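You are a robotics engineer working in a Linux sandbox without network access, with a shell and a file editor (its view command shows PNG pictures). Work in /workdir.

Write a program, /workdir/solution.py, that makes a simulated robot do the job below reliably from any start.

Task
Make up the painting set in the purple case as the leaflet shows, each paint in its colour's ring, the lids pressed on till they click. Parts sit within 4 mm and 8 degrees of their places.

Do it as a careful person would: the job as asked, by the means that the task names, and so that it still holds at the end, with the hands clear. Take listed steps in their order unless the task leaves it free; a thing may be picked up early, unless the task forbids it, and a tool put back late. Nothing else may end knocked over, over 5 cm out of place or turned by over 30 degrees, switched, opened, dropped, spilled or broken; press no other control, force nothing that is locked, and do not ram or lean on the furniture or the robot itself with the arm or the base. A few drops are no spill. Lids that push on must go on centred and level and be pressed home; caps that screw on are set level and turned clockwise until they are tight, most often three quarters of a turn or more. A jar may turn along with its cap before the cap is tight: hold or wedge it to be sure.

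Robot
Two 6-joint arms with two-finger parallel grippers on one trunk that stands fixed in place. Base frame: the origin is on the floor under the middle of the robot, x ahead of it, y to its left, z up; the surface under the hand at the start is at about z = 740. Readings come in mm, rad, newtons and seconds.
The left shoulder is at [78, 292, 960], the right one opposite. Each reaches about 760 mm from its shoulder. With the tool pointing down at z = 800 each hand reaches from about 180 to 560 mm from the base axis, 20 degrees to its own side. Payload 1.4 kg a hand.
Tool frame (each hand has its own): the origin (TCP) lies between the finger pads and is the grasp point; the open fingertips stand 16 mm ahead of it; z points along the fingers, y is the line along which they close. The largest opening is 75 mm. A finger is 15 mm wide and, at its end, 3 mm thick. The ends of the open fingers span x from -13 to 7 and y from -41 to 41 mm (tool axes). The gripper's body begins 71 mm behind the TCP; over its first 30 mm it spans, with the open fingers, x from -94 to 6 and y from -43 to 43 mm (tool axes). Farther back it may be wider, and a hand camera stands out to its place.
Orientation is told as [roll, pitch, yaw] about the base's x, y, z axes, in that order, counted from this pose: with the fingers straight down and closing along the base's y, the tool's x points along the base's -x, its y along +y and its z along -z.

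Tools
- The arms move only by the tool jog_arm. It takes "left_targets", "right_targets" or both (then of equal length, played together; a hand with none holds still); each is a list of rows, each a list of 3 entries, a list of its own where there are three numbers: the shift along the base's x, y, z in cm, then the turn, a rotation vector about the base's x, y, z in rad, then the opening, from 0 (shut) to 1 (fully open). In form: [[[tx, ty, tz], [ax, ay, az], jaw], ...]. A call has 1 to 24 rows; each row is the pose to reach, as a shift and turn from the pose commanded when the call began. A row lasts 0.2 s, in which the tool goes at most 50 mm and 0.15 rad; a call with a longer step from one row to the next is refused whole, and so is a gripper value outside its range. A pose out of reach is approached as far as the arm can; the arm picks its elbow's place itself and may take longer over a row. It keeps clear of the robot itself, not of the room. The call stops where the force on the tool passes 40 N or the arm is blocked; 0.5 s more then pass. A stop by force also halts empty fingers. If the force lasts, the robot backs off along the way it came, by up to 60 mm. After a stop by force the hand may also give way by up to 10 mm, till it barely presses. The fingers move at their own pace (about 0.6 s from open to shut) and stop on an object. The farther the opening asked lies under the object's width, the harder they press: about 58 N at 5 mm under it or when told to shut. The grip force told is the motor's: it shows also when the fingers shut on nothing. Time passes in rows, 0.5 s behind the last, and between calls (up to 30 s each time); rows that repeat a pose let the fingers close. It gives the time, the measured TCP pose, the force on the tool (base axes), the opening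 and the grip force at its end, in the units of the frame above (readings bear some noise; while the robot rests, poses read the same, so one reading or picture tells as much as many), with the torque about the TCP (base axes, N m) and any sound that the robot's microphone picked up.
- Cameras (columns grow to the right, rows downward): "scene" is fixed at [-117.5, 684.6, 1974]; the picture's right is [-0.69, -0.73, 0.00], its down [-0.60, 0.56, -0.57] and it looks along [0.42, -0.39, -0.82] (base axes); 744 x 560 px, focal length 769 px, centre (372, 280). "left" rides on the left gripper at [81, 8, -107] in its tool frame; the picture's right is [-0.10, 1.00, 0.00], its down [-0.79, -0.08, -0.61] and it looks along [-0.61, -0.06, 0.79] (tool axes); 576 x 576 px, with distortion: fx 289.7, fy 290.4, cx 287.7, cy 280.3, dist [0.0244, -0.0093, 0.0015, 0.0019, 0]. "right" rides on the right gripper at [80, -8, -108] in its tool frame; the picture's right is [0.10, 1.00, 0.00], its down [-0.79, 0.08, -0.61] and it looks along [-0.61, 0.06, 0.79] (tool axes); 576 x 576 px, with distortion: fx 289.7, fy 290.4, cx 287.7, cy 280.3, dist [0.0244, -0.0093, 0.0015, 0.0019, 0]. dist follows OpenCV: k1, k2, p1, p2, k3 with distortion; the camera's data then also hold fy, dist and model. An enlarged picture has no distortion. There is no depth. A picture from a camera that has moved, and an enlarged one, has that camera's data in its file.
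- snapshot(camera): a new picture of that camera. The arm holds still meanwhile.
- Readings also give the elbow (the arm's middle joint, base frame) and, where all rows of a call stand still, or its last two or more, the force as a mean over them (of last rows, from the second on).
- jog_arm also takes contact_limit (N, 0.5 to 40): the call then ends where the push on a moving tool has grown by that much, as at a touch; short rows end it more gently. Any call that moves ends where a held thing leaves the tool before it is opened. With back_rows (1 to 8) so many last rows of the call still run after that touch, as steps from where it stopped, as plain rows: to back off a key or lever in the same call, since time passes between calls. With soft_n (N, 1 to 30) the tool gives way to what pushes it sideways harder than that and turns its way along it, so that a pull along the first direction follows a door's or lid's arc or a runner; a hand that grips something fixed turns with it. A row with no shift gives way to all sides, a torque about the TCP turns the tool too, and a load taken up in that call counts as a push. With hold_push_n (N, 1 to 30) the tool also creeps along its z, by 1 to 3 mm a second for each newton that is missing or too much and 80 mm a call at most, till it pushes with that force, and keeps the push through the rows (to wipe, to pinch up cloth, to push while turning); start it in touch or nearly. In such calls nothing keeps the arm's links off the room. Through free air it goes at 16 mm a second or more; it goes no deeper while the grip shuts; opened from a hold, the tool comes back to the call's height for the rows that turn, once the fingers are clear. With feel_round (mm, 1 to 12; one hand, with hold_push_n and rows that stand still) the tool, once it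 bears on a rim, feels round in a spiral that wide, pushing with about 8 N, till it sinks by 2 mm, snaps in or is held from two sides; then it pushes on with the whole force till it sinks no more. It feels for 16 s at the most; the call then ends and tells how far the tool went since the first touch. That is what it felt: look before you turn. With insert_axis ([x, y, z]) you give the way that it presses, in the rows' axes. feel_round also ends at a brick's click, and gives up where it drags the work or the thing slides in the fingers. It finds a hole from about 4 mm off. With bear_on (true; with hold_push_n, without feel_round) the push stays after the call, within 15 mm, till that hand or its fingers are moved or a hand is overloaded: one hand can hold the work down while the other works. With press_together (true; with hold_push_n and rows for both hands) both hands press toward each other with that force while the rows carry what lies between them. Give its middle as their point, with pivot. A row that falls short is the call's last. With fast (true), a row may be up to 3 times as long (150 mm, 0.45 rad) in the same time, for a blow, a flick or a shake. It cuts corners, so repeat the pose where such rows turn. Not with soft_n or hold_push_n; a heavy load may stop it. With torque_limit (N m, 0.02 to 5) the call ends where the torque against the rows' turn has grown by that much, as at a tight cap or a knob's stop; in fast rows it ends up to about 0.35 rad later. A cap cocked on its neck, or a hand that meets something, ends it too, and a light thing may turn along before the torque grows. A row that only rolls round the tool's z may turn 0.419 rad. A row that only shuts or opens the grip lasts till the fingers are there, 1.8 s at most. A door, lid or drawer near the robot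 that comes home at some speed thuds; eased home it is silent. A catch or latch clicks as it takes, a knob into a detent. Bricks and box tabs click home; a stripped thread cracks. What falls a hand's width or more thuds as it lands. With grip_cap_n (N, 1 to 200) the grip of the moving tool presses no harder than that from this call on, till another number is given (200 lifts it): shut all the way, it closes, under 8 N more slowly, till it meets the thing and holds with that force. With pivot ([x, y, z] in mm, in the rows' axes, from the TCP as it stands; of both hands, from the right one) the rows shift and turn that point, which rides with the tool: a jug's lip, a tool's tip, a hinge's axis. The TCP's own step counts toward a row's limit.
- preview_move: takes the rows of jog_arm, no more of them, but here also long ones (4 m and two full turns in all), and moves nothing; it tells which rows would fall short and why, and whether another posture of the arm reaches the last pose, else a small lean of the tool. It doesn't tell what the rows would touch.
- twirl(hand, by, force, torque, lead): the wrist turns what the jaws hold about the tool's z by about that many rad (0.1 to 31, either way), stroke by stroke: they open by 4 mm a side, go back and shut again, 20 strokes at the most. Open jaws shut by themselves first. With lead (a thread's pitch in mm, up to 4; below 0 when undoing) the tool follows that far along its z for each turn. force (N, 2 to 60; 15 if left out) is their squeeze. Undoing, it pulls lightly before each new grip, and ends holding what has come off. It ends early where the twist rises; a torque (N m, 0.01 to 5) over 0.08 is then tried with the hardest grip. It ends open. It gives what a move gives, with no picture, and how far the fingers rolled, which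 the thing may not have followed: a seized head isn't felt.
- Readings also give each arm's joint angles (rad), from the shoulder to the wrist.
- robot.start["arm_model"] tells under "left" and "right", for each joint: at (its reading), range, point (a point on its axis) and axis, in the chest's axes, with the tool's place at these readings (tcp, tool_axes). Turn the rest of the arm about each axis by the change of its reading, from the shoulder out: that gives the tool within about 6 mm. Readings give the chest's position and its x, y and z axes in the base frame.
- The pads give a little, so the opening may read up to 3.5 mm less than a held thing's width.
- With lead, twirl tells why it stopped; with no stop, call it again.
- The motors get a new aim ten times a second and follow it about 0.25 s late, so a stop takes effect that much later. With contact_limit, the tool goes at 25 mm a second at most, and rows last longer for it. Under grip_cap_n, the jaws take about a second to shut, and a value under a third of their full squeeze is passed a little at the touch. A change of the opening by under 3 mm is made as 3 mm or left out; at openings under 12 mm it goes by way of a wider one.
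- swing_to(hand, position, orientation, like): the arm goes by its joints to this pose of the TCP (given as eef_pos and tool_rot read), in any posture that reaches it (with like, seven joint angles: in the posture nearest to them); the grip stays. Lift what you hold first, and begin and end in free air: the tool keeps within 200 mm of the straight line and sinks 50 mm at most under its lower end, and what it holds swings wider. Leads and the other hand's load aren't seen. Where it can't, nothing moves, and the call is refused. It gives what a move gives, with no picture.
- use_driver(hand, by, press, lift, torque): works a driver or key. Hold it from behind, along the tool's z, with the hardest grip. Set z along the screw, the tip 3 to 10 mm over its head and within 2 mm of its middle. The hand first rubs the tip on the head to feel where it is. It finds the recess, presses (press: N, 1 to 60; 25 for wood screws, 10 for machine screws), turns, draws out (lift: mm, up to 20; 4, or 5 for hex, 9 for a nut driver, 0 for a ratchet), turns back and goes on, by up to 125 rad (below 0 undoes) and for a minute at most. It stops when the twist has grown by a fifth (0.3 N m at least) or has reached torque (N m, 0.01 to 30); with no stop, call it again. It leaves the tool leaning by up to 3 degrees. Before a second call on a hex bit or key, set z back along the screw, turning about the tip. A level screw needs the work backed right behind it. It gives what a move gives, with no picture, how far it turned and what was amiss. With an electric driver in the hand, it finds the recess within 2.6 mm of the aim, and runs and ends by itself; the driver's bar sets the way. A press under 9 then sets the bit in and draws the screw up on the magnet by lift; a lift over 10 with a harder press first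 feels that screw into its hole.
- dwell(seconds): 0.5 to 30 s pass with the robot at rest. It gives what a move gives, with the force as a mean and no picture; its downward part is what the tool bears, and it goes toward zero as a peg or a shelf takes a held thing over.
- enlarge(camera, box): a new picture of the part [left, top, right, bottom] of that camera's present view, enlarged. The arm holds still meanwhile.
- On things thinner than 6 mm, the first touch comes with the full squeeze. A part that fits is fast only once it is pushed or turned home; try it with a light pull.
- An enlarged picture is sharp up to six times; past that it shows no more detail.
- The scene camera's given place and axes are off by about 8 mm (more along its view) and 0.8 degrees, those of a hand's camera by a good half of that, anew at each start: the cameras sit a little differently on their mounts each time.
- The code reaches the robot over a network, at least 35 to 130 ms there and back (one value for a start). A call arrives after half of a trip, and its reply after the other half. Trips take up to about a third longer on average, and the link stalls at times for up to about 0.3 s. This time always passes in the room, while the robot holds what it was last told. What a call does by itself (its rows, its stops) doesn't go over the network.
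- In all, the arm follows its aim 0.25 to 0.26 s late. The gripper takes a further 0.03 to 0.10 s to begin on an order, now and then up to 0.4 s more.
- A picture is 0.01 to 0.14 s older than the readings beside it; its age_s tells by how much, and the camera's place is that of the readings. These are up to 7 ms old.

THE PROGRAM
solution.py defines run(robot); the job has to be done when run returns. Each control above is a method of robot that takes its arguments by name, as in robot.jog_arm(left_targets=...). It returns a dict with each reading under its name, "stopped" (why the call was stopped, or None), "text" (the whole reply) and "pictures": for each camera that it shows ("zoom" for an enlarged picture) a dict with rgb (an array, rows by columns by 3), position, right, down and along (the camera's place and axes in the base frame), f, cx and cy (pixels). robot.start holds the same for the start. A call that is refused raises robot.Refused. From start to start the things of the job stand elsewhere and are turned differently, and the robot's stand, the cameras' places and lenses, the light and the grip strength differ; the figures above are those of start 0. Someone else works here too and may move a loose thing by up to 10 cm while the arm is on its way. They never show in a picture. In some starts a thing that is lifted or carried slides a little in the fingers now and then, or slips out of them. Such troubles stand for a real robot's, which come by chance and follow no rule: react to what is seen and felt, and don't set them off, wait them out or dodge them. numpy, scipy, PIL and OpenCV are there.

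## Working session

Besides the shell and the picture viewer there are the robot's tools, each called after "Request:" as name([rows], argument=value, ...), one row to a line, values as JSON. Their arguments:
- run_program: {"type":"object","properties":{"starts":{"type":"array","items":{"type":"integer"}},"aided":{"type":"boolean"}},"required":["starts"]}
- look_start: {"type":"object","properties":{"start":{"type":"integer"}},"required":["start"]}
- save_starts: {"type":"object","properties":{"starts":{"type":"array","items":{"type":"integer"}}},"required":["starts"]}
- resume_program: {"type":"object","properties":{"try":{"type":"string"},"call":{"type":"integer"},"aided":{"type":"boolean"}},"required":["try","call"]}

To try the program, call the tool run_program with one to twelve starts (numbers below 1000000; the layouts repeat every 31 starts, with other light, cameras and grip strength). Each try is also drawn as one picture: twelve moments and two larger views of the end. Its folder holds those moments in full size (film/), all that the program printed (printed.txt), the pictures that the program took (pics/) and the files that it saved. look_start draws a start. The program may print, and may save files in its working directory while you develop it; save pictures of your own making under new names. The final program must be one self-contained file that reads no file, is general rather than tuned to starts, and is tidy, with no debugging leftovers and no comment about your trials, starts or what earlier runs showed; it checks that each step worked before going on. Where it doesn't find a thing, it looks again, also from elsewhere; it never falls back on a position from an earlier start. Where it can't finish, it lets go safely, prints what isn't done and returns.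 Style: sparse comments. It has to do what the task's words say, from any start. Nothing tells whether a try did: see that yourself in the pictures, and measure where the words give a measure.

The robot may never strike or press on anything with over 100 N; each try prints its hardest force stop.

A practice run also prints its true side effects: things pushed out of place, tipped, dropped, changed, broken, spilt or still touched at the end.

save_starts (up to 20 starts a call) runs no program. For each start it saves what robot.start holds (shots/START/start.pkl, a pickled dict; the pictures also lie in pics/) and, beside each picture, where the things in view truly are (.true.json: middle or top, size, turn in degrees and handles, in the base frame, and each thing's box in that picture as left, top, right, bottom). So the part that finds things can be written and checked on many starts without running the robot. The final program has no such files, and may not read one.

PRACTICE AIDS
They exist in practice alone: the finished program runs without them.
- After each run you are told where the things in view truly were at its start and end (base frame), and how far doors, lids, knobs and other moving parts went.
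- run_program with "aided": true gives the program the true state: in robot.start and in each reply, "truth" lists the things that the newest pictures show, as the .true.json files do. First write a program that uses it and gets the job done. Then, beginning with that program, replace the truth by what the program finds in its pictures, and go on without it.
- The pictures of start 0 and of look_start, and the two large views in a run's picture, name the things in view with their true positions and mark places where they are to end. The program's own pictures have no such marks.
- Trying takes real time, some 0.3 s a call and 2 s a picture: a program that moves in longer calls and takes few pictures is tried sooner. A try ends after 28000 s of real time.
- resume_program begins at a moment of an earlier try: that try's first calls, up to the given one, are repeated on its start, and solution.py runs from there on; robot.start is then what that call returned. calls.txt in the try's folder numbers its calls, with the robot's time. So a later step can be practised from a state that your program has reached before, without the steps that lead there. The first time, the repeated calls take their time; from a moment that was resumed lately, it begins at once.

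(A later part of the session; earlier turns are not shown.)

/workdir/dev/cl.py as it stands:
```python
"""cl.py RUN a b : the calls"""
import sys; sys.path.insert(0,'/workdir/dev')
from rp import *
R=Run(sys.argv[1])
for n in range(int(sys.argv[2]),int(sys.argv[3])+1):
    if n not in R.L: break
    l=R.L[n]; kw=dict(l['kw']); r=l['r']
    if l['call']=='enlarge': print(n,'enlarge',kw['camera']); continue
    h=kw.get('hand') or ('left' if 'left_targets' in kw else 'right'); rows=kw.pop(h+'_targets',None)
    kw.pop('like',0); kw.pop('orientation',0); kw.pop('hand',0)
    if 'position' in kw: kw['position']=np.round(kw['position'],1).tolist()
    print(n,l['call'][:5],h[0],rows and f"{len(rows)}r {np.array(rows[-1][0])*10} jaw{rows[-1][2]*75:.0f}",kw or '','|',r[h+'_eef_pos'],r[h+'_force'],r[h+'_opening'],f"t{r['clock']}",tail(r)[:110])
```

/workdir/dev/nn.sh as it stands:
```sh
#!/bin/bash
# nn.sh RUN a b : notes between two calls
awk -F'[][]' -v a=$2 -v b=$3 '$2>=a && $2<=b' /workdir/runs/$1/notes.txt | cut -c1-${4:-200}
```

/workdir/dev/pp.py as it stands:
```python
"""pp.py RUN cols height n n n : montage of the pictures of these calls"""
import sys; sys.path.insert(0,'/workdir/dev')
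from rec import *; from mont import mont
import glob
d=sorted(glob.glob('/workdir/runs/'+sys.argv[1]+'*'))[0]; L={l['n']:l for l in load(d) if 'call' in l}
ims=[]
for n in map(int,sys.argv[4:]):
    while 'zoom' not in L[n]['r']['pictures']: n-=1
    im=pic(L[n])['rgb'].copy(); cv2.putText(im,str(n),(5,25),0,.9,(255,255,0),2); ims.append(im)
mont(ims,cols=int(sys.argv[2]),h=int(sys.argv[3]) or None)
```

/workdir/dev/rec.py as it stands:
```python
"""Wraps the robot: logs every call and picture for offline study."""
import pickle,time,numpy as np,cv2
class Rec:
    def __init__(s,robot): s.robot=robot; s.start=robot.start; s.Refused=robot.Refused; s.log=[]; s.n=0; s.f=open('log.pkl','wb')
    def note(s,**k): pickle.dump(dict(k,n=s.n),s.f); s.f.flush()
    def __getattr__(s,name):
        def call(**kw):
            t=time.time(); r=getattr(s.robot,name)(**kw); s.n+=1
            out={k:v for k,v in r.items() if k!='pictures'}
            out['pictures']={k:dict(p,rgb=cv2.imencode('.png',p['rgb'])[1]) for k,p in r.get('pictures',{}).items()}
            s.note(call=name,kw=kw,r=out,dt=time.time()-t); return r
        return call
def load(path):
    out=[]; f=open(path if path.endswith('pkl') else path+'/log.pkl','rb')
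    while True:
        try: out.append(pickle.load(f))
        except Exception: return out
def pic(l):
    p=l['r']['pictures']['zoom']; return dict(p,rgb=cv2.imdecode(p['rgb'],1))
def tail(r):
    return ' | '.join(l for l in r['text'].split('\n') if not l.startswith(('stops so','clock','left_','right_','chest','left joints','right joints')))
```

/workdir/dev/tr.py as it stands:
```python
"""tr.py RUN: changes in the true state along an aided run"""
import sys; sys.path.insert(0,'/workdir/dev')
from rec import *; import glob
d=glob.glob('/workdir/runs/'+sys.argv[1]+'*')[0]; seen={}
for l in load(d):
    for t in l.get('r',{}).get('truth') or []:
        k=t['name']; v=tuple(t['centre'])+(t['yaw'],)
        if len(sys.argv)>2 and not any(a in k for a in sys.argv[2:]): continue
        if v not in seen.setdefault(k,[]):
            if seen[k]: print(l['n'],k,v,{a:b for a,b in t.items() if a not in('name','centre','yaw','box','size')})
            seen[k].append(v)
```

View /tmp/m.png

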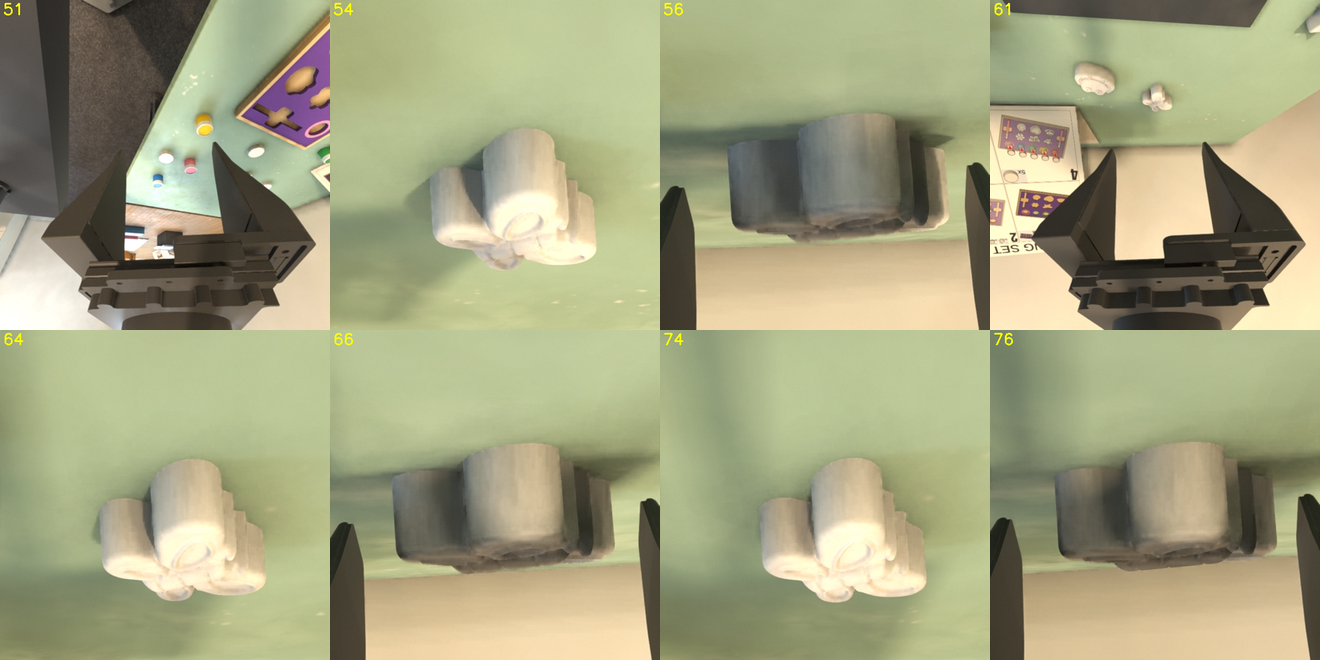

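```bash
cd /workdir && python3 dev/tr.py 022_start8 paw frog case | head -30;  dev/nn.sh 022_start8 192 380 130 | grep -E "paw|SETB|seek" | head -40; dev/nn.sh 022_start2 340 375 170 | grep -vE "case|sides"; python3 dev/cl.py 022_start2 356 362 | cut -c1-220
```

```text
142 painting set case (513.0, -5.0, 749.0, -6.0) {'tilt': 0, 'foot_top_z': [740.0, 758.0]}
146 painting set case (513.0, -6.0, 749.0, -6.0) {'tilt': 0, 'foot_top_z': [740.0, 758.0]}
151 painting set case (512.0, -5.0, 749.0, -6.0) {'tilt': 0, 'foot_top_z': [740.0, 758.0]}
165 painting set case (512.0, -6.0, 749.0, -6.0) {'tilt': 0, 'foot_top_z': [740.0, 758.0]}
257 chunky plaster frog (627.0, 208.0, 750.0, -61.0) {'tilt': 0, 'foot_top_z': [740.0, 759.0]}
259 chunky plaster frog (442.0, -55.0, 776.0, -7.0) {'tilt': 7, 'foot_top_z': [764.0, 789.0]}
260 chunky plaster frog (442.0, -54.0, 775.0, -7.0) {'tilt': 7, 'foot_top_z': [762.0, 788.0]}
263 chunky plaster frog (438.0, -60.0, 759.0, -7.0) {'tilt': 1, 'foot_top_z': [749.0, 768.0]}
264 chunky plaster frog (438.0, -60.0, 757.0, -7.0) {'tilt': 0, 'foot_top_z': [748.0, 766.0]}
375 chunky plaster paw (312.0, 226.0, 750.0, 134.0) {'tilt': 0, 'foot_top_z': [740.0, 759.0]}
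377 chunky plaster paw (474.0, 44.0, 797.0, 48.0) {'tilt': 5, 'foot_top_z': [786.0, 809.0]}
378 chunky plaster paw (572.0, -77.0, 772.0, -5.0) {'tilt': 8, 'foot_top_z': [759.0, 785.0]}
381 chunky plaster paw (572.0, -72.0, 761.0, -6.0) {'tilt': 2, 'foot_top_z': [751.0, 771.0]}
382 chunky plaster paw (574.0, -73.0, 757.0, -6.0) {'tilt': 0, 'foot_top_z': [748.0, 766.0]}
428 painting set case (511.0, -6.0, 749.0, -6.0) {'tilt': 0, 'foot_top_z': [740.0, 758.0]}
446 painting set case (511.0, -7.0, 749.0, -6.0) {'tilt': 0, 'foot_top_z': [740.0, 758.0]}
446 chunky plaster frog (437.0, -60.0, 757.0, -7.0) {'tilt': 0, 'foot_top_z': [748.0, 766.0]}
446 chunky plaster paw (573.0, -73.0, 757.0, -6.0) {'tilt': 0, 'foot_top_z': [748.0, 766.0]}
518 painting set case (510.0, -7.0, 749.0, -6.0) {'tilt': 0, 'foot_top_z': [740.0, 758.0]}
518 chunky plaster frog (436.0, -61.0, 757.0, -7.0) {'tilt': 0, 'foot_top_z': [748.0, 766.0]}
518 chunky plaster paw (572.0, -74.0, 757.0, -6.0) {'tilt': 0, 'foot_top_z': [748.0, 766.0]}
[195] SETBACK frog it is not where it was
[199] scan left lost ['paw']
[201] scan left lost ['paw']
[201] seated paw [-1.8 -0.4 -0.2] [-0.1 -0.7  0.7] 0.15 0.47
[201] seek paw []
[203] scan left lost ['paw']
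[203] seated paw [0. 0. 0.] [0. 0. 0.] 0.00 0.00
[203] seek paw []
[215] scan scene lost ['paw']
[215] scan scene lost ['paw']
[215] scan scene lost ['paw']
[215] scan scene lost ['paw']
[215] scan scene lost ['paw']
[215] scan scene lost ['paw']
[215] scan scene lost ['paw']
[215] scan scene lost ['paw']
[215] scan scene lost ['paw']
[218] scan left lost ['paw']
[218] seated paw [0. 0. 0.] [0. 0. 0.] 0.00 0.00
[218] seek paw []
[220] scan left lost ['paw']
[220] seated paw [ 0.1  0.1 -0. ] [-0.1  0.   0.2] 0.01 1.00
[220] seek paw []
[222] scan left lost ['paw']
[222] seated paw [0. 0. 0.] [0. 0. 0.] 0.00 0.00
[222] seek paw []
[224] scan left lost ['paw']
[224] seated paw [ 1.7  1.4 -0. ] [-0.5  0.7  0.2] 0.02 1.00
[224] seek paw [([498.0, -54.0, 777.0], np.float64(0.75))]
[294] PLAN paw [498.4 -53.8] right 27.00 paw 1.47
[299] SETBACK paw it is not where it was
[303] scan right lost ['paw']
[303] seated paw [-9.3 -2.3 -2.1] [ 0.3  0.5 -0.3] 0.72 1.00
[303] seek paw []
[305] scan right lost ['paw']
[305] seated paw [-2.7 -3.1  0.1] [-1.3  0.7  1.3] 0.53 1.00
[305] seek paw []
[317] scan scene lost ['paw']
[317] scan scene lost ['paw']
[317] scan scene lost ['paw']
[340] confirm lid [ 0.   0.1 -0.5] [ 0.4  0.4 -0. ] 0.95 0.87 1.00
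[340] around [3.1 0.1 1.8] 0.02 [-0.3 -2.8 -0.9] miss [ 3.  -0.   2.2] [ 5.6 -0.2  9.1]
[342] confirm lid [ 0.3 -0.1  0.5] [ 0.4  0.4 -0. ] 0.96 0.86 1.00
[342] around [0.4 0.6 1.6] 0.62 [-0.2 -2.6 -1.1] miss [0.1 0.7 1.1] [ 8.  -0.2 10.8]
[343] gripped 34.50 34.96 21.80
[344] in hand [-0.2 -0.6 -0.5] [ 0.4  0.4 -0. ] 1.00 0.83 0
[346] in hand [ 0.1  0.1 -0.1] [ 0.3 -0.1  0. ] 1.00 0.96 0
[349] in hand [ 0.  -0.  -0.1] [ 0.  -0.1  0. ] 1.00 0.96 0
[352] in hand [-0. -0.  0.] [ 0.  -0.1 -0. ] 0.99 0.95 1
[353] confirm blue [0. 0. 0.] [0. 0. 0.] 0.00 0.00 0.00
[354] EDGE lid off [ 9.2  2.9 14.1] [ 0.9 -2.8 -1. ] miss [5.5 1.2 9.1] u [-0.9 -0.4] end [-1.3 -1.3 -9.1] [-0.7  1.1  0.6]
[354] PRESS 22
[357] seated lid [0.2 0.4 0.3] [ 0.1  0.5 -0. ] 0.99 0.88
[357] PLAN lid [ 274.3 -166.9] right 27.00 green 4.47
[358] SETBACK lid stopped in row 24 (right hand)
[359] OUT OF REACH  by 9.0 mm and 0.0 rad)
[363] scan right lost []
[363] PLAN lid [ 272.8 -167.4] right 27.00 green 4.47
[365] lying lid [1.  1.4 0.6] 739.61 0.97 0.97 1.00
[366] lying lid [ 0. -0. -0.] 739.60 0.97 0.97 1.00
[366] PLAN lid [ 273.8 -166.1] right 27.00 green 4.47
[368] confirm lid [ 0.1  0.4 -0.3] [ 0.3  0.  -0. ] 0.92 0.90 1.00
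[368] around [0.9 1.9 0.3] -1.20 [ 0.2 -0.3  0.3] miss [0.7 1.5 0.6] [0.7 0.1 0.6]
[369] gripped 33.90 34.97 21.30
[370] in hand [0.5 0.8 0.6] [0.3 0.1 0. ] 1.00 0.96 2
[373] in hand [-0.  -0.  -0.1] [-0.  -0.1 -0. ] 0.70 0.91 0
[374] confirm green [-0.5  0.4  0.1] [ 0.   0.4 -0. ] 0.92 0.90 0.69
[375] EDGE lid off [3.8 1.4 0.9] [-0.  -0.3 -0.3] miss [0.7 0.2 0.8] u [-1. -0.] end [ 2.5 -1.2 -6.9] [-0.1 -0.5 -0.4]
[375] PRESS 22
356 jog_a r 6r [-13.2  -5.5  32.2] jaw42  | [540.4, -73.0, 813.8] [-1.7, -1.4, -2.0] 42.3 t660.5 
357 enlarge right
358 jog_a r 24r [-273.2 -108.4  -25.5] jaw50  | [498.0, -73.3, 776.6] [-4.2, -2.2, 1.0] 50.1 t666.6 stopped in row 24 (right hand): the arm was blocked (hand on something outside); the commanded pose is now the
359 jog_a r 6r [-3.8 -2.5 40.2] jaw58  | [496.1, -73.2, 777.5] [-3.3, -1.3, 0.7] 58.2 t667.8 right hand out of reach, approached as far as the arm can: row 3 (row 3: joint 3, 4 at its end (1 is at the sh
360 swing r None {'position': [464.7, -91.6, 735.4]} | [497.3, -74.0, 777.3] [-0.1, 0.7, 11.4] 58.2 t668.7 
361 swing r None {'position': [464.7, -91.6, 735.4]} | [495.2, -75.2, 775.2] [0.1, 1.1, 12.0] 58.2 t669.5 
362 jog_a r 20r [-223.  -101.6  183.6] jaw75  | [243.1, -194.1, 919.1] [0.6, 0.0, 0.4] 75.0 t674.1 
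```

```bash
cd /workdir && dev/nn.sh 022_start8 0 60 130 | grep -E "PLAN|scan" | uniq | head -20; dev/nn.sh 022_start8 186 376 130 | grep -E "PLAN|SETB|scan (l|r)|lying" | cut -c1-90 | head -70;  python3 dev/pp.py 022_start8 4 330 195 199 218 220 322 326 368 371
```

```text
[40] scan scene lost ['star', 'butterfly', 'daisy', 'frog', 'heart', 'paw', 'red', 'yellow', 'green', 'blue', 'pink', 'lid', 'lid'
[40] scan scene lost ['star', 'butterfly', 'daisy', 'frog', 'heart', 'paw', 'yellow', 'green', 'blue', 'pink', 'lid', 'lid', 'lid'
[40] scan scene lost ['star', 'butterfly', 'daisy', 'frog', 'heart', 'paw', 'yellow', 'lid', 'lid', 'lid', 'lid', 'lid']
[40] scan scene lost ['butterfly', 'daisy', 'frog', 'paw', 'yellow', 'lid', 'lid', 'lid', 'lid', 'lid']
[40] scan scene lost ['butterfly', 'frog', 'paw', 'yellow', 'lid', 'lid', 'lid', 'lid', 'lid']
[43] scan left lost ['butterfly', 'frog', 'paw', 'yellow', 'lid', 'lid', 'lid', 'lid', 'lid']
[45] scan left lost ['butterfly', 'heart', 'paw', 'yellow', 'lid', 'lid', 'lid', 'lid', 'lid']
[50] scan right lost ['butterfly', 'heart', 'paw', 'lid', 'lid']
[55] scan left lost ['butterfly', 'heart', 'paw', 'lid', 'lid']
[57] scan left lost ['butterfly', 'heart', 'paw', 'lid']
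[59] scan left lost ['paw', 'lid']
[193] PLAN frog [647.3 379.8] left 27.00 frog 1.02
[195] SETBACK frog it is not where it was
[199] scan left lost ['paw']
[201] scan left lost ['paw']
[203] scan left lost ['paw']
[218] scan left lost ['paw']
[220] scan left lost ['paw']
[222] scan left lost ['paw']
[224] scan left lost ['paw']
[224] PLAN star [474.  377.6] left 0.00 star 0.00
[226] lying star [ 1.5  0.  -1.4] 742.36 0.89 0.90 1.00
[227] lying star [ 0.1 -0.1 -0.3] 742.03 0.89 0.89 1.00
[227] PLAN star [475.6 377.6] left 0.00 star 0.00
[238] PLAN daisy [636. 279.] left 34.00 daisy 1.18
[240] lying daisy [-7.3  3.2  6.9] 742.11 0.94 0.94 1.00
[241] lying daisy [ 0.1 -0.   0. ] 742.11 0.94 0.94 1.00
[241] PLAN daisy [628.8 282.1] left 34.00 daisy 1.18
[251] PLAN frog [626.4 204.3] left 27.00 frog 0.53
[253] lying frog [-0.4  0.1  1.2] 741.04 0.91 0.91 1.00
[254] lying frog [-0.1  0.   0.1] 741.14 0.91 0.91 1.00
[254] PLAN frog [625.9 204.4] left 27.00 frog 0.53
[265] PLAN butterfly [538.4 158.7] left 10.00 None 9.12
[268] lying butterfly [-1.4  0.3  0.8] 740.71 0.91 0.91 1.00
[269] lying butterfly [-0.   0.2  0.2] 740.92 0.91 0.91 1.00
[269] PLAN butterfly [537.1 159.1] left 10.00 None 9.12
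[280] PLAN butterfly [318.9 180.3] left 19.00 butterfly 0.46
[283] lying butterfly [-0.5 -0.5 -0.5] 739.49 0.84 0.84 1.00
[284] lying butterfly [ 0. -0.  0.] 739.51 0.82 0.82 1.00
[284] PLAN butterfly [318.4 179.8] left 19.00 butterfly 0.46
[294] PLAN paw [498.4 -53.8] right 27.00 paw 1.47
[299] SETBACK paw it is not where it was
[303] scan right lost ['paw']
[305] scan right lost ['paw']
[320] scan right lost ['paw']
[320] PLAN paw [487.1 -77.5] right 27.00 paw 0.47
[322] SETBACK paw it is not where it was
[326] scan right lost ['paw']
[328] scan right lost ['paw']
[343] scan right lost ['paw']
[345] scan right lost ['paw']
[347] scan right lost ['paw']
[352] scan left lost ['paw']
[357] scan right lost ['paw']
[362] scan left lost ['paw']
[364] scan left lost ['paw']
[364] PLAN paw [312.5 224. ] right 34.00 paw 2.18
[369] lying paw [-5.2  0.9  3.9] 738.87 0.86 0.86 1.00
[370] lying paw [ 0.1 -0.2  0. ] 738.87 0.88 0.88 1.00
[370] PLAN paw [307.4 224.7] right 34.00 paw 1.18
```

View /tmp/m.png

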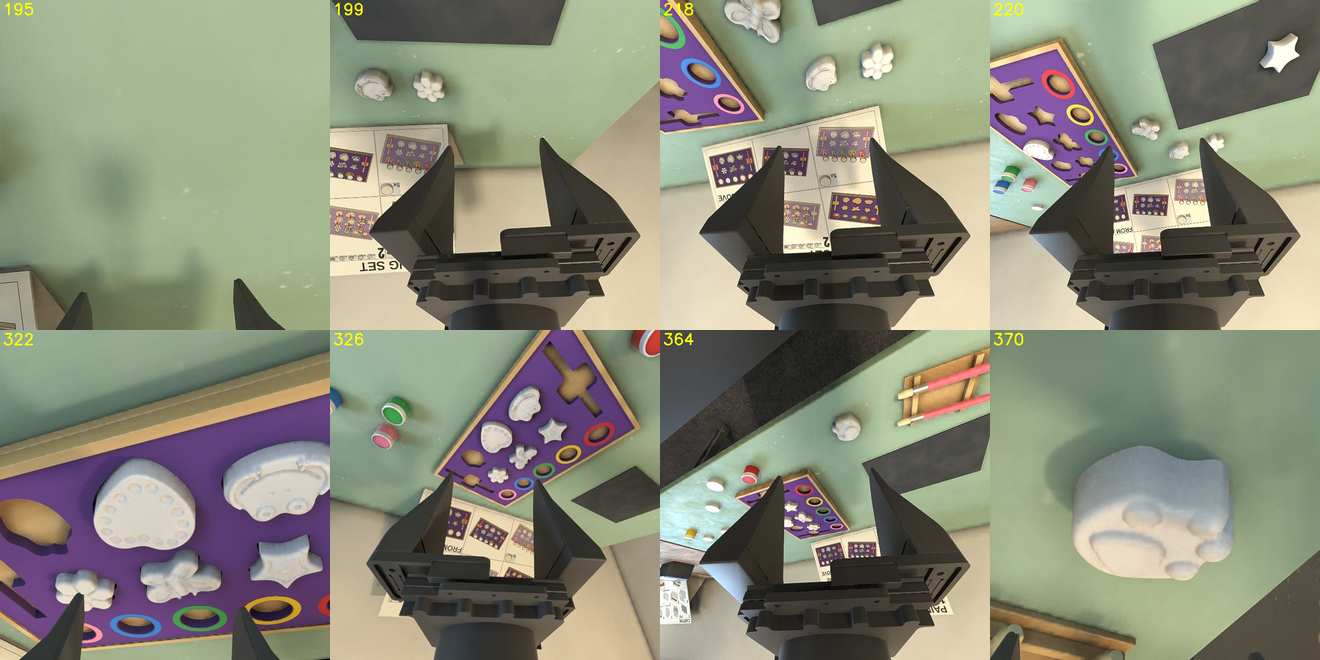

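```bash
cd /workdir && wc -l src/*.py && cat src/10_base.py src/15_shapes.py src/20_view.py src/30_case.py
```

```text
   123 src/10_base.py
    30 src/15_shapes.py
   152 src/20_view.py
   145 src/30_case.py
    75 src/35_gripper.py
   335 src/36_parts.py
   165 src/40_arm.py
   180 src/50_rig.py
   175 src/55_world.py
   228 src/57_plan.py
   187 src/60_sight.py
   441 src/70_job.py
  2236 total
import copy
import itertools

import numpy as np
import cv2
from scipy.optimize import least_squares
from scipy.spatial.transform import Rotation

TABLE = 740.0
SIDE = {"left": 1.0, "right": -1.0}
DOWN = np.diag([-1.0, 1.0, -1.0])
DEG = np.pi / 180
UP = np.array([0.0, 0.0, 1.0])


def turn(axis, a):
    R = np.zeros(np.shape(a) + (3, 3))
    i, j = (axis + 1) % 3, (axis + 2) % 3
    R[..., axis, axis] = 1
    R[..., i, i] = R[..., j, j] = np.cos(a)
    R[..., j, i], R[..., i, j] = np.sin(a), -np.sin(a)
    return R


def rx(a):
    return turn(0, a)


def ry(a):
    return turn(1, a)


def rz(a):
    return turn(2, a)


def expm(v):
    return cv2.Rodrigues(np.asarray(v, float))[0]


def logm(R):
    return Rotation.from_matrix(R).as_rotvec()


def vec(*parts):
    return np.stack(np.broadcast_arrays(*parts), -1).astype(float)


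def pose(p=(0, 0, 0), R=np.eye(3)):
    T = np.zeros(np.broadcast_shapes(np.shape(p)[:-1], R.shape[:-2]) + (4, 4))
    T[..., :3, :3], T[..., :3, 3], T[..., 3, 3] = R, p, 1
    return T


def flat(x, y, yaw=0.0, z=TABLE):
    return pose(vec(x, y, z), rz(yaw))


def raised(T, dz):
    return pose(vec(0, 0, dz)) @ T


def inv(T):
    R = T[..., :3, :3].swapaxes(-1, -2)
    return pose(-(R @ T[..., :3, 3:])[..., 0], R)


def apply(T, P):
    if T.ndim == 2:
        return np.asarray(P) @ T[:3, :3].T + T[:3, 3]
    return np.asarray(P) @ T[..., :3, :3].swapaxes(-1, -2) + T[..., None, :3, 3]


def nudged(T, x):
    """T shifted by x[:3] and turned about its own origin by x[3:], both in the outer frame."""
    return pose(T[:3, 3] + x[:3], expm(x[3:]) @ T[:3, :3])


def between(A, B):
    return np.r_[B[:3, 3] - A[:3, 3], logm(B[:3, :3] @ A[:3, :3].T)]


def yaw_of(T):
    return np.arctan2(T[..., 1, 0] - T[..., 0, 1], T[..., 0, 0] + T[..., 1, 1])


def wrap(a, period=2 * np.pi):
    return (a + period / 2) % period - period / 2


def norm(v):
    return np.linalg.norm(v, axis=-1)


def unit(v):
    return v / (norm(v)[..., None] + 1e-12)


def lifted(P, z):
    return np.c_[P, np.broadcast_to(z, len(P))]


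def circle(r, n=48):
    a = np.arange(n) * 2 * np.pi / n
    return r * np.c_[np.cos(a), np.sin(a)]


def resample(P, step):
    Q = np.r_[P, P[:1]]
    s = np.r_[0, np.cumsum(norm(np.diff(Q, axis=0)))]
    t = np.linspace(0, s[-1], int(round(s[-1] / step)), endpoint=False)
    return np.c_[np.interp(t, s, Q[:, 0]), np.interp(t, s, Q[:, 1])]


def outward(P):
    t = unit(np.roll(P, -1, 0) - np.roll(P, 1, 0))
    return np.c_[t[:, 1], -t[:, 0]]


def outline(text):
    return np.array(text.split(), float).reshape(-1, 2) / 10


# Outlines about their middles, as x y pairs in tenths of a millimetre.
POCKETS = {
    "star": """-4 234 -13 230 -20 223 -60 154 -87 125 -123 106 -206 88 -222 77 -224 72 -224 63 -215 45 -165 -11
        -146 -46 -140 -85 -146 -169 -142 -184 -135 -191 -131 -192 -121 -191 -37 -159 2 -153 41 -160 109 -191
        124 -194 134 -193 142 -187 147 -168 139 -88 144 -49 165 -9 221 55 224 64 223 74 217 82 208 86 130
        103 90 123 62 151 18 224 6 232""",
    "butterfly": """233 187 221 196 198 206 168 210 153 210 120 200 67 172 27 175 17 173 6 164 -16 130 -24 124 -33 120
        -43 120 -47 122 -71 147 -80 152 -90 154 -100 152 -124 135 -129 133 -198 141 -238 133 -263 117 -278
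        97 -287 74 -290 49 -288 35 -274 -3 -242 -41 -208 -62 -156 -78 -152 -81 -150 -85 -151 -90 -179 -126
        -184 -140 -186 -154 -184 -174 -178 -193 -169 -206 -152 -224 -140 -232 -121 -239 -96 -240 -81 -236
        -41 -217 3 -169 16 -160 34 -152 64 -152 112 -165 152 -167 181 -161 210 -142 226 -117 231 -103 229
        -68 225 -59 212 -43 186 -29 179 -23 179 -18 182 -14 211 6 234 32 239 41 259 87 263 132 262 141 250
        169""",
    "daisy": """116 197 88 208 63 209 54 206 7 177 -3 176 -54 207 -64 208 -89 207 -103 204 -121 194 -132 185 -145
        169 -153 146 -150 96 -152 87 -160 81 -196 65 -215 48 -223 30 -228 16 -228 -14 -221 -38 -206 -58 -198
        -64 -157 -83 -154 -86 -151 -96 -153 -146 -151 -155 -137 -182 -118 -198 -90 -209 -60 -209 -46 -204 -9
        -179 1 -176 10 -180 52 -207 86 -209 96 -207 119 -197 144 -172 154 -144 150 -89 157 -83 198 -64 216
        -47 227 -19 228 11 227 21 220 40 211 51 196 64 159 80 152 87 150 96 151 151 149 161 139 178 125 192""",
    "frog": """261 8 252 31 244 44 179 106 139 181 132 188 116 199 82 209 58 208 48 205 4 181 -5 178 -15 177 -48
        188 -70 199 -104 204 -119 200 -127 195 -156 167 -161 159 -174 111 -183 93 -239 43 -248 32 -261 4
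        -264 -35 -256 -69 -236 -104 -208 -132 -174 -154 -124 -175 -94 -181 -15 -187 50 -183 104 -174 156
        -157 196 -136 231 -108 248 -83 259 -61 264 -36 264 -11""",
    "heart": """-82 270 -116 262 -157 243 -192 215 -218 185 -241 146 -256 104 -264 65 -265 15 -256 -45 -239 -97 -212
        -156 -183 -203 -150 -240 -113 -274 -81 -289 -42 -293 16 -278 87 -240 156 -191 216 -138 250 -95 275
        -46 289 8 291 62 286 97 273 135 248 166 228 181 171 201 81 206 2 257 -42 269""",
    "paw": """-64 251 -81 241 -91 230 -109 184 -128 148 -194 95 -201 88 -214 61 -218 46 -221 12 -216 -28 -206 -77
        -191 -119 -170 -153 -136 -189 -115 -204 -75 -224 -46 -232 8 -236 53 -230 91 -217 124 -195 141 -177
        170 -130 184 -104 218 -5 221 30 218 50 213 64 205 76 158 135 134 200 126 212 105 226 86 231 61 232
        27 222 18 222 -6 240 -15 245 -54 252""",
}


def given_pose(picture):
    u, _, vt = np.linalg.svd(np.array([picture["right"], picture["down"], picture["along"]]).T)
    return pose(picture["position"], u @ vt)


class View:
    """An undistorted picture. Camera poses are given apart from it, as frame-from-camera."""

    def __init__(self, picture, name=None, white=(5.44, 5.42, 5.34)):
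        self.name, self.rgb, self.given = name, picture["rgb"], given_pose(picture)
        self.f = picture["f"]
        self.centre = np.array([picture["cx"], picture["cy"]]) - 0.5
        self.size = np.array(self.rgb.shape[1::-1])
        self.smooth = cv2.GaussianBlur(self.rgb.astype(np.float32), (0, 0), 0.8)
        self.log = np.log(self.smooth + 10)
        self.hidden = np.zeros(self.rgb.shape[:2], np.uint8)
        self.white = white_of(self.log[::4, ::4], white)
        self.light = self.white.mean()

    def about(self, cam, P, radius):
        """A copy whose white has the tint of the light round a point."""
        view = copy.copy(self)
        u = self.project(cam, P + vec(*np.mgrid[-1:1:70j, -1:1:70j], 0) * radius)
        view.white = self.light + chroma(white_of(sample(self.log, u)[self.shows(u)], self.white))
        return view

    def project(self, cam, P):
        v = (np.asarray(P) - cam[:3, 3]) @ cam[:3, :3]
        return self.f * v[..., :2] / np.maximum(v[..., 2:], 1e-3) + self.centre

    def rays(self, cam, u):
        u = np.asarray(u, float)
        return np.concatenate([(u - self.centre) / self.f, np.ones(u.shape[:-1] + (1,))], -1) @ cam[:3, :3].T

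    def ground(self, cam, u, z):
        d = self.rays(cam, u)
        return cam[:3, 3] + d * (z - cam[2, 3]) / np.minimum(d[..., 2:], -1e-3)

    def plan_view(self, cam, z, low, high, step):
        """The log colours on a level grid (rows along y), where they show, and the grid's points."""
        X, Y = np.meshgrid(np.arange(low[0], high[0], step), np.arange(low[1], high[1], step))
        P = vec(X, Y, z)
        u = self.project(cam, P)
        return sample(self.log, u), self.shows(u), P

    def shows(self, u, margin=2):
        ok = ((u > margin) & (u < self.size - 1 - margin)).all(-1)
        i = np.where(ok[..., None], u, 0).astype(int)
        return ok & (self.hidden[i[..., 1], i[..., 0]] == 0)

    def hide(self, u, grow=0, mask=None):
        mask = self.hidden if mask is None else mask
        hull = cv2.convexHull(np.clip(u, -9000, 9000).round().astype(np.int32))
        cv2.fillConvexPoly(mask, hull, 1)
        if grow:
            cv2.polylines(mask, [hull], True, 1, int(2 * grow) + 1)

    def slopes(self, cam, P, n):
        """How far points move along the picture normals n per unit of their own shift."""
        v = (P - cam[:3, 3]) @ cam[:3, :3]
        g = np.c_[n, -(n * v[:, :2]).sum(1) / v[:, 2]] * self.f / v[:, 2:]
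        return g @ cam[:3, :3].T

    def normals(self, cam, P, along, across):
        u = self.project(cam, P)
        t = unit(self.project(cam, P + 0.1 * along) - u)
        n = np.c_[t[:, 1], -t[:, 0]]
        side = ((self.project(cam, P + 0.1 * across) - u) * n).sum(1)
        return u, n * np.where(side < 0, -1, 1)[:, None]


def sample(image, u):
    u = np.clip(u, -1e4, 1e4).astype(np.float32)
    return cv2.remap(image, u[..., 0], u[..., 1], cv2.INTER_LINEAR, borderMode=cv2.BORDER_REPLICATE)


def peak(g, k):
    i = np.arange(len(k))
    k = np.clip(k, 1, g.shape[1] - 2)
    a, b, c = g[i, k - 1], g[i, k], g[i, k + 1]
    return k + np.clip(0.5 * (a - c) / np.minimum(a - 2 * b + c, -1e-9), -1, 1)


def scan(view, u, n, reach, measure):
    """Along each normal, the place where a measure of the log colour rises most.

    Gives its offset in pixels, its strength and the log colours before and behind it."""
    s = np.arange(-reach - 3, reach + 3.1, 0.5)
    line, beside = u[:, None] + s[None, :, None] * n[:, None], 1.3 * n[:, None, ::-1] * [1, -1]
    values = sum(sample(view.smooth, line + k * beside) for k in (-1, 0, 1)) / 3
    logs = np.log(values + 10)
    level = measure(logs)
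    step = (level[:, 6:] - level[:, :-6])[:, 3:-3]
    k = (step * (1 - 0.35 * (s[6:-6] / reach) ** 2)).argmax(1)
    i = np.arange(len(k))
    sharp = norm(values[:, 2:] - values[:, :-2])
    near = abs(np.arange(sharp.shape[1]) - (k + 5)[:, None]) <= 3
    at = peak(sharp, (sharp * near).argmax(1))
    return s[0] + 0.5 * (at + 1), step[i, k], logs[i, k], logs[i, k + 12]


def ridges(view, u, n, reach, most=4):
    """Along each normal, the offsets of the sharpest changes of colour, with weights from 0 to 1."""
    s = np.arange(-reach - 1, reach + 1.1, 0.5)
    line, beside = u[:, None] + s[None, :, None] * n[:, None], 1.3 * n[:, None, ::-1] * [1, -1]
    values = sum(sample(view.smooth, line + k * beside) for k in (-1, 0, 1)) / 3
    sharp = norm(values[:, 2:] - values[:, :-2])
    tops = np.pad((sharp[:, 1:-1] > sharp[:, 2:]) & (sharp[:, 1:-1] >= sharp[:, :-2]), ((0, 0), (1, 1))) * sharp
    order = np.argsort(-tops, 1)[:, :most]
    strength = np.take_along_axis(tops, order, 1)
    offsets = s[0] + 0.5 * (vec(*[peak(sharp, k) for k in order.T]) + 1)
    return offsets, strength ** 2 / (strength ** 2 + 6 ** 2)


def chroma(logs):
    return logs - logs.mean(-1, keepdims=True)


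def greenness(logs):
    return logs[..., 1] - (logs[..., 0] + logs[..., 2]) / 2


def table_green(logs):
    return (abs(greenness(logs) - 0.18) < 0.09) & (logs[..., 1] > logs[..., 0])


def white_of(logs, otherwise):
    """The log colour that white has in the light which falls on the table."""
    table = logs[table_green(logs) & (logs.mean(-1) > 4.3)]
    if len(table) < 1200:
        return np.array(otherwise)
    return np.percentile(table.mean(1), 65) + 0.28 + np.median(chroma(table), 0) + [0.07, -0.11, 0.04]


def purpleness(logs):
    return np.minimum(logs[..., 0], logs[..., 2]) - logs[..., 1]


def robust_step(J, r, prior, pull, scale):
    """One reweighted least-squares step for J x = r, with a prior that pulls toward x = pull."""
    w = 1 / (1 + (r / (4 * scale)) ** 2)
    for _ in range(5):
        H = J.T @ (J * w[:, None]) / scale ** 2
        x = np.linalg.solve(H + prior, J.T @ (w * r) / scale ** 2 + prior @ pull)
        w = 1 / (1 + ((r - J @ x) / (1.5 * scale)) ** 2) ** 2
    return x, H, r - J @ x


def stiffness(mm, deg):
    return np.diag(1 / np.r_[np.broadcast_to(mm, 3), np.broadcast_to(deg, 3) * DEG] ** 2)


# The case in its own frame: x along the row of rings, y toward it, z from the table.
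FLOOR, FOAM, RING, RIM = 8.0, 16.0, 16.3, 17.6
FIGURES = {"star": (-68, 3), "butterfly": (0, 3), "daisy": (68, 3),
           "frog": (-68, -61), "heart": (0, -61), "paw": (68, -61)}
PAINTS = {"red": (-112, 68), "yellow": (-56, 68), "green": (0, 68), "blue": (56, 68), "pink": (112, 68)}
SLOTS = {"slot 1": (-128, -28), "slot 2": (128, -28)}
COLOURS = {"red": (205, 50, 45), "yellow": (225, 185, 40), "green": (60, 155, 75), "blue": (60, 125, 195),
           "pink": (235, 130, 155), "wood": (170, 130, 75), "foam": (100, 55, 125), "handle": (210, 65, 85), "white": (200, 200, 200)}
TINT = {k: chroma(np.log(np.add(c, 10.0))) for k, c in COLOURS.items()}


def slot_outline():
    a = np.linspace(0, np.pi / 2, 5)
    quarter = np.r_[np.c_[15 + 6 * np.cos(a), 11 + 6 * np.sin(a)], [[5.75, 17], [5.75, 63.7]]]
    half = np.r_[quarter, quarter[::-1] * [-1, 1]]
    return np.r_[half, -half]


class CaseModel:
    GRID = 0.25

    def __init__(self):
        self.holes = {k: outline(POCKETS[k]) + c for k, c in FIGURES.items()}
        self.holes.update({k: slot_outline() + c for k, c in SLOTS.items()})
        self.holes.update({k: circle(15.7) + c for k, c in PAINTS.items()})
        cut = np.zeros((int(216 / self.GRID), int(328 / self.GRID)), np.uint8)
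        for P in self.holes.values():
            cv2.fillPoly(cut, [np.round(self.cell(P) * 16).astype(np.int32)], 1, shift=4)
        self.inside = cv2.distanceTransform(cut, cv2.DIST_L2, 5) * self.GRID
        self.lips = {k: (resample(P, 2.5), outward(resample(P, 2.5))) for k, P in self.holes.items()}

    def cell(self, P):
        return (P[..., :2] + [164, 108]) / self.GRID - 0.5

    def depth_in_hole(self, P):
        return sample(self.inside, self.cell(P).reshape(-1, P.shape[-2], 2)).reshape(P.shape[:-1])

    def purple(self, P, eye):
        """Whether the foam is what shows at the points P of its top, seen from eye."""
        below = P + (P - eye) * (FOAM - FLOOR) / (eye[2] - FOAM)
        ok = (abs(P[..., :2]) < [154, 98]).all(-1)
        ok &= (self.depth_in_hole(P) == 0) | (self.depth_in_hole(below) == 0)
        for c in PAINTS.values():
            ok &= abs(norm(P[..., :2] - c) - 19) > 3
        return ok

    def edges(self, eye, filled):
        """The foam's borders that show from eye: points, directions into the foam, colours beyond."""
        parts = [(lifted(circle(22, 40) + c, RING), circle(1, 40), k) for k, c in PAINTS.items()]
        for axis, half, length in ((0, 154, 98), (1, 98, 154)):
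            for sign in (-1, 1):
                P = np.zeros((length // 2, 2))
                P[:, axis], P[:, 1 - axis] = sign * half, np.linspace(4 - length, length - 4, len(P))
                N = np.zeros_like(P)
                N[:, axis] = -sign
                parts.append((lifted(P, RIM if eye[axis] * sign > half else FOAM), N, "wood"))
        for name, (P, N) in self.lips.items():
            if name in filled or name in PAINTS:
                continue
            far = ((P - eye[:2]) * N).sum(1) > 0
            z = np.where(far, FLOOR, FOAM)
            other = lifted(P, z) + (lifted(P, z) - eye) * ((FOAM + FLOOR - 2 * z) / (z - eye[2]))[:, None]
            ok = self.depth_in_hole(other - lifted(N, 0)) > 1
            parts.append((lifted(P, z)[ok], N[ok], "wood"))
        return (np.concatenate([p[0] for p in parts]), lifted(np.concatenate([p[1] for p in parts]), 0),
                np.concatenate([np.tile(TINT[p[2]], (len(p[0]), 1)) for p in parts]))


CASE = CaseModel()


def align_case_roughly(view, cam, prior):
    """Brings the camera's pose in the case's frame near by matching blurred maps of purple."""
    seen = np.clip((purpleness(view.log) - 0.12) / 0.16, 0, 1).astype(np.float32)
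    first = cam
    X, Y = np.meshgrid(np.arange(-210, 211, 3.0), np.arange(-156, 157, 3.0))
    P = np.stack([X, Y, np.full_like(X, FOAM)], -1)
    for blur in (7, 7, 7, 4, 4, 4, 4, 2.5, 2.5, 2.5, 1.5, 1.5):
        u = view.project(cam, P)
        ok = view.shows(u).astype(np.float32)
        if ok.sum() < 300:
            break
        cover = cv2.GaussianBlur(ok, (0, 0), blur) + 1e-3
        have, want = [cv2.GaussianBlur(m * ok, (0, 0), blur) / cover
                      for m in (sample(seen, u), CASE.purple(P, cam[:3, 3]).astype(np.float32))]
        gy, gx = np.gradient((have + want) / 2, 3.0)
        use = (ok > 0) & (cover > 0.5)
        d = P[use] - cam[:3, 3]
        g = np.c_[gx[use], gy[use], -(gx[use] * d[:, 0] + gy[use] * d[:, 1]) / d[:, 2]]
        x = robust_step(np.c_[g, np.cross(d, g)], (have - want)[use], prior * blur ** 2,
                        between(cam, first), 0.2)[0]
        cam = nudged(cam, x)
    return cam


def align_case(view, cam, prior, filled=(), reaches=(9, 6, 4, 3), start=None):
    """Fits the camera's pose in the case's frame to the foam's borders.

    Gives the pose, its information matrix, and the count and share of the border points that agree."""
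    first, H, good, share = cam, np.zeros((6, 6)), 0, 0.0
    cam = cam if start is None else start
    for reach in reaches:
        P, N, beyond = CASE.edges(cam[:3, 3], filled)
        u, n = view.normals(cam, P, np.cross(UP, N), N)
        shown = view.shows(u) & view.shows(u + 3 * n) & view.shows(u - 3 * n)
        if shown.sum() < 20:
            return cam, H, 0, 0.0
        P, u, n, beyond = P[shown], u[shown], n[shown], beyond[shown]
        change = unit(TINT["foam"] - beyond)
        offset, strength, before, behind = scan(view, u, n, reach, lambda c: (c * change[:, None]).sum(2))
        ok = (strength > 0.1) & (purpleness(behind) > 0.08)
        ok &= (unit(chroma(before)) * unit(beyond)).sum(1) > 0.3
        if ok.sum() < 20:
            return cam, H, 0, 0.0
        g = view.slopes(cam, P[ok], n[ok])
        x, H, r = robust_step(-np.c_[g, np.cross(P[ok] - cam[:3, 3], g)], offset[ok], prior,
                              between(cam, first), max(0.6, reach / 5))
        cam = nudged(cam, x)
        good = int((abs(r) < 1).sum())
        share = good / shown.sum()
    return cam, H / 4, good, share


def find_case(view, cam):
    """Searches the whole table; gives the case's pose or None."""
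    logs, shown, P = view.plan_view(cam, TABLE + FOAM, (0, -700), (1000, 700), 5.0)
    seen = np.where(shown, np.where(purpleness(logs) > 0.2, 1, -1), 0).astype(np.float32)
    grid = vec(*np.meshgrid(np.arange(-210, 211, 5.0), np.arange(-210, 211, 5.0)), FOAM)
    guesses = []
    for yaw in np.arange(0, 360, 6) * DEG:
        Q = grid @ rz(yaw)
        template = np.where(CASE.purple(Q, np.array([0, 0, 1e6])), 1, -0.3 * (abs(Q[..., :2]) < [180, 124]).all(-1))
        score = cv2.filter2D(seen, -1, template.astype(np.float32), borderType=cv2.BORDER_CONSTANT)
        guesses.append((score.max(), *P.reshape(-1, 3)[score.argmax(), :2], yaw))
    best, most = None, 0
    for _, x, y, yaw in sorted(guesses, reverse=True)[:2]:
        for case in (flat(x, y, yaw), flat(x, y, yaw + np.pi)):
            eye = align_case_roughly(view, inv(case) @ cam, stiffness(40, 3))
            eye, _, good, share = align_case(view, eye, stiffness(15, 1), reaches=(4, 3, 2))
            if good > max(most, 100) and share > 0.35:
                middle = view.ground(cam, view.project(eye, np.array([[0, 0, FOAM], [100, 0, FOAM]])), TABLE + FOAM)
                best, most = flat(*middle[0, :2], np.arctan2(*(middle[1] - middle[0])[1::-1])), good
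    return best
```

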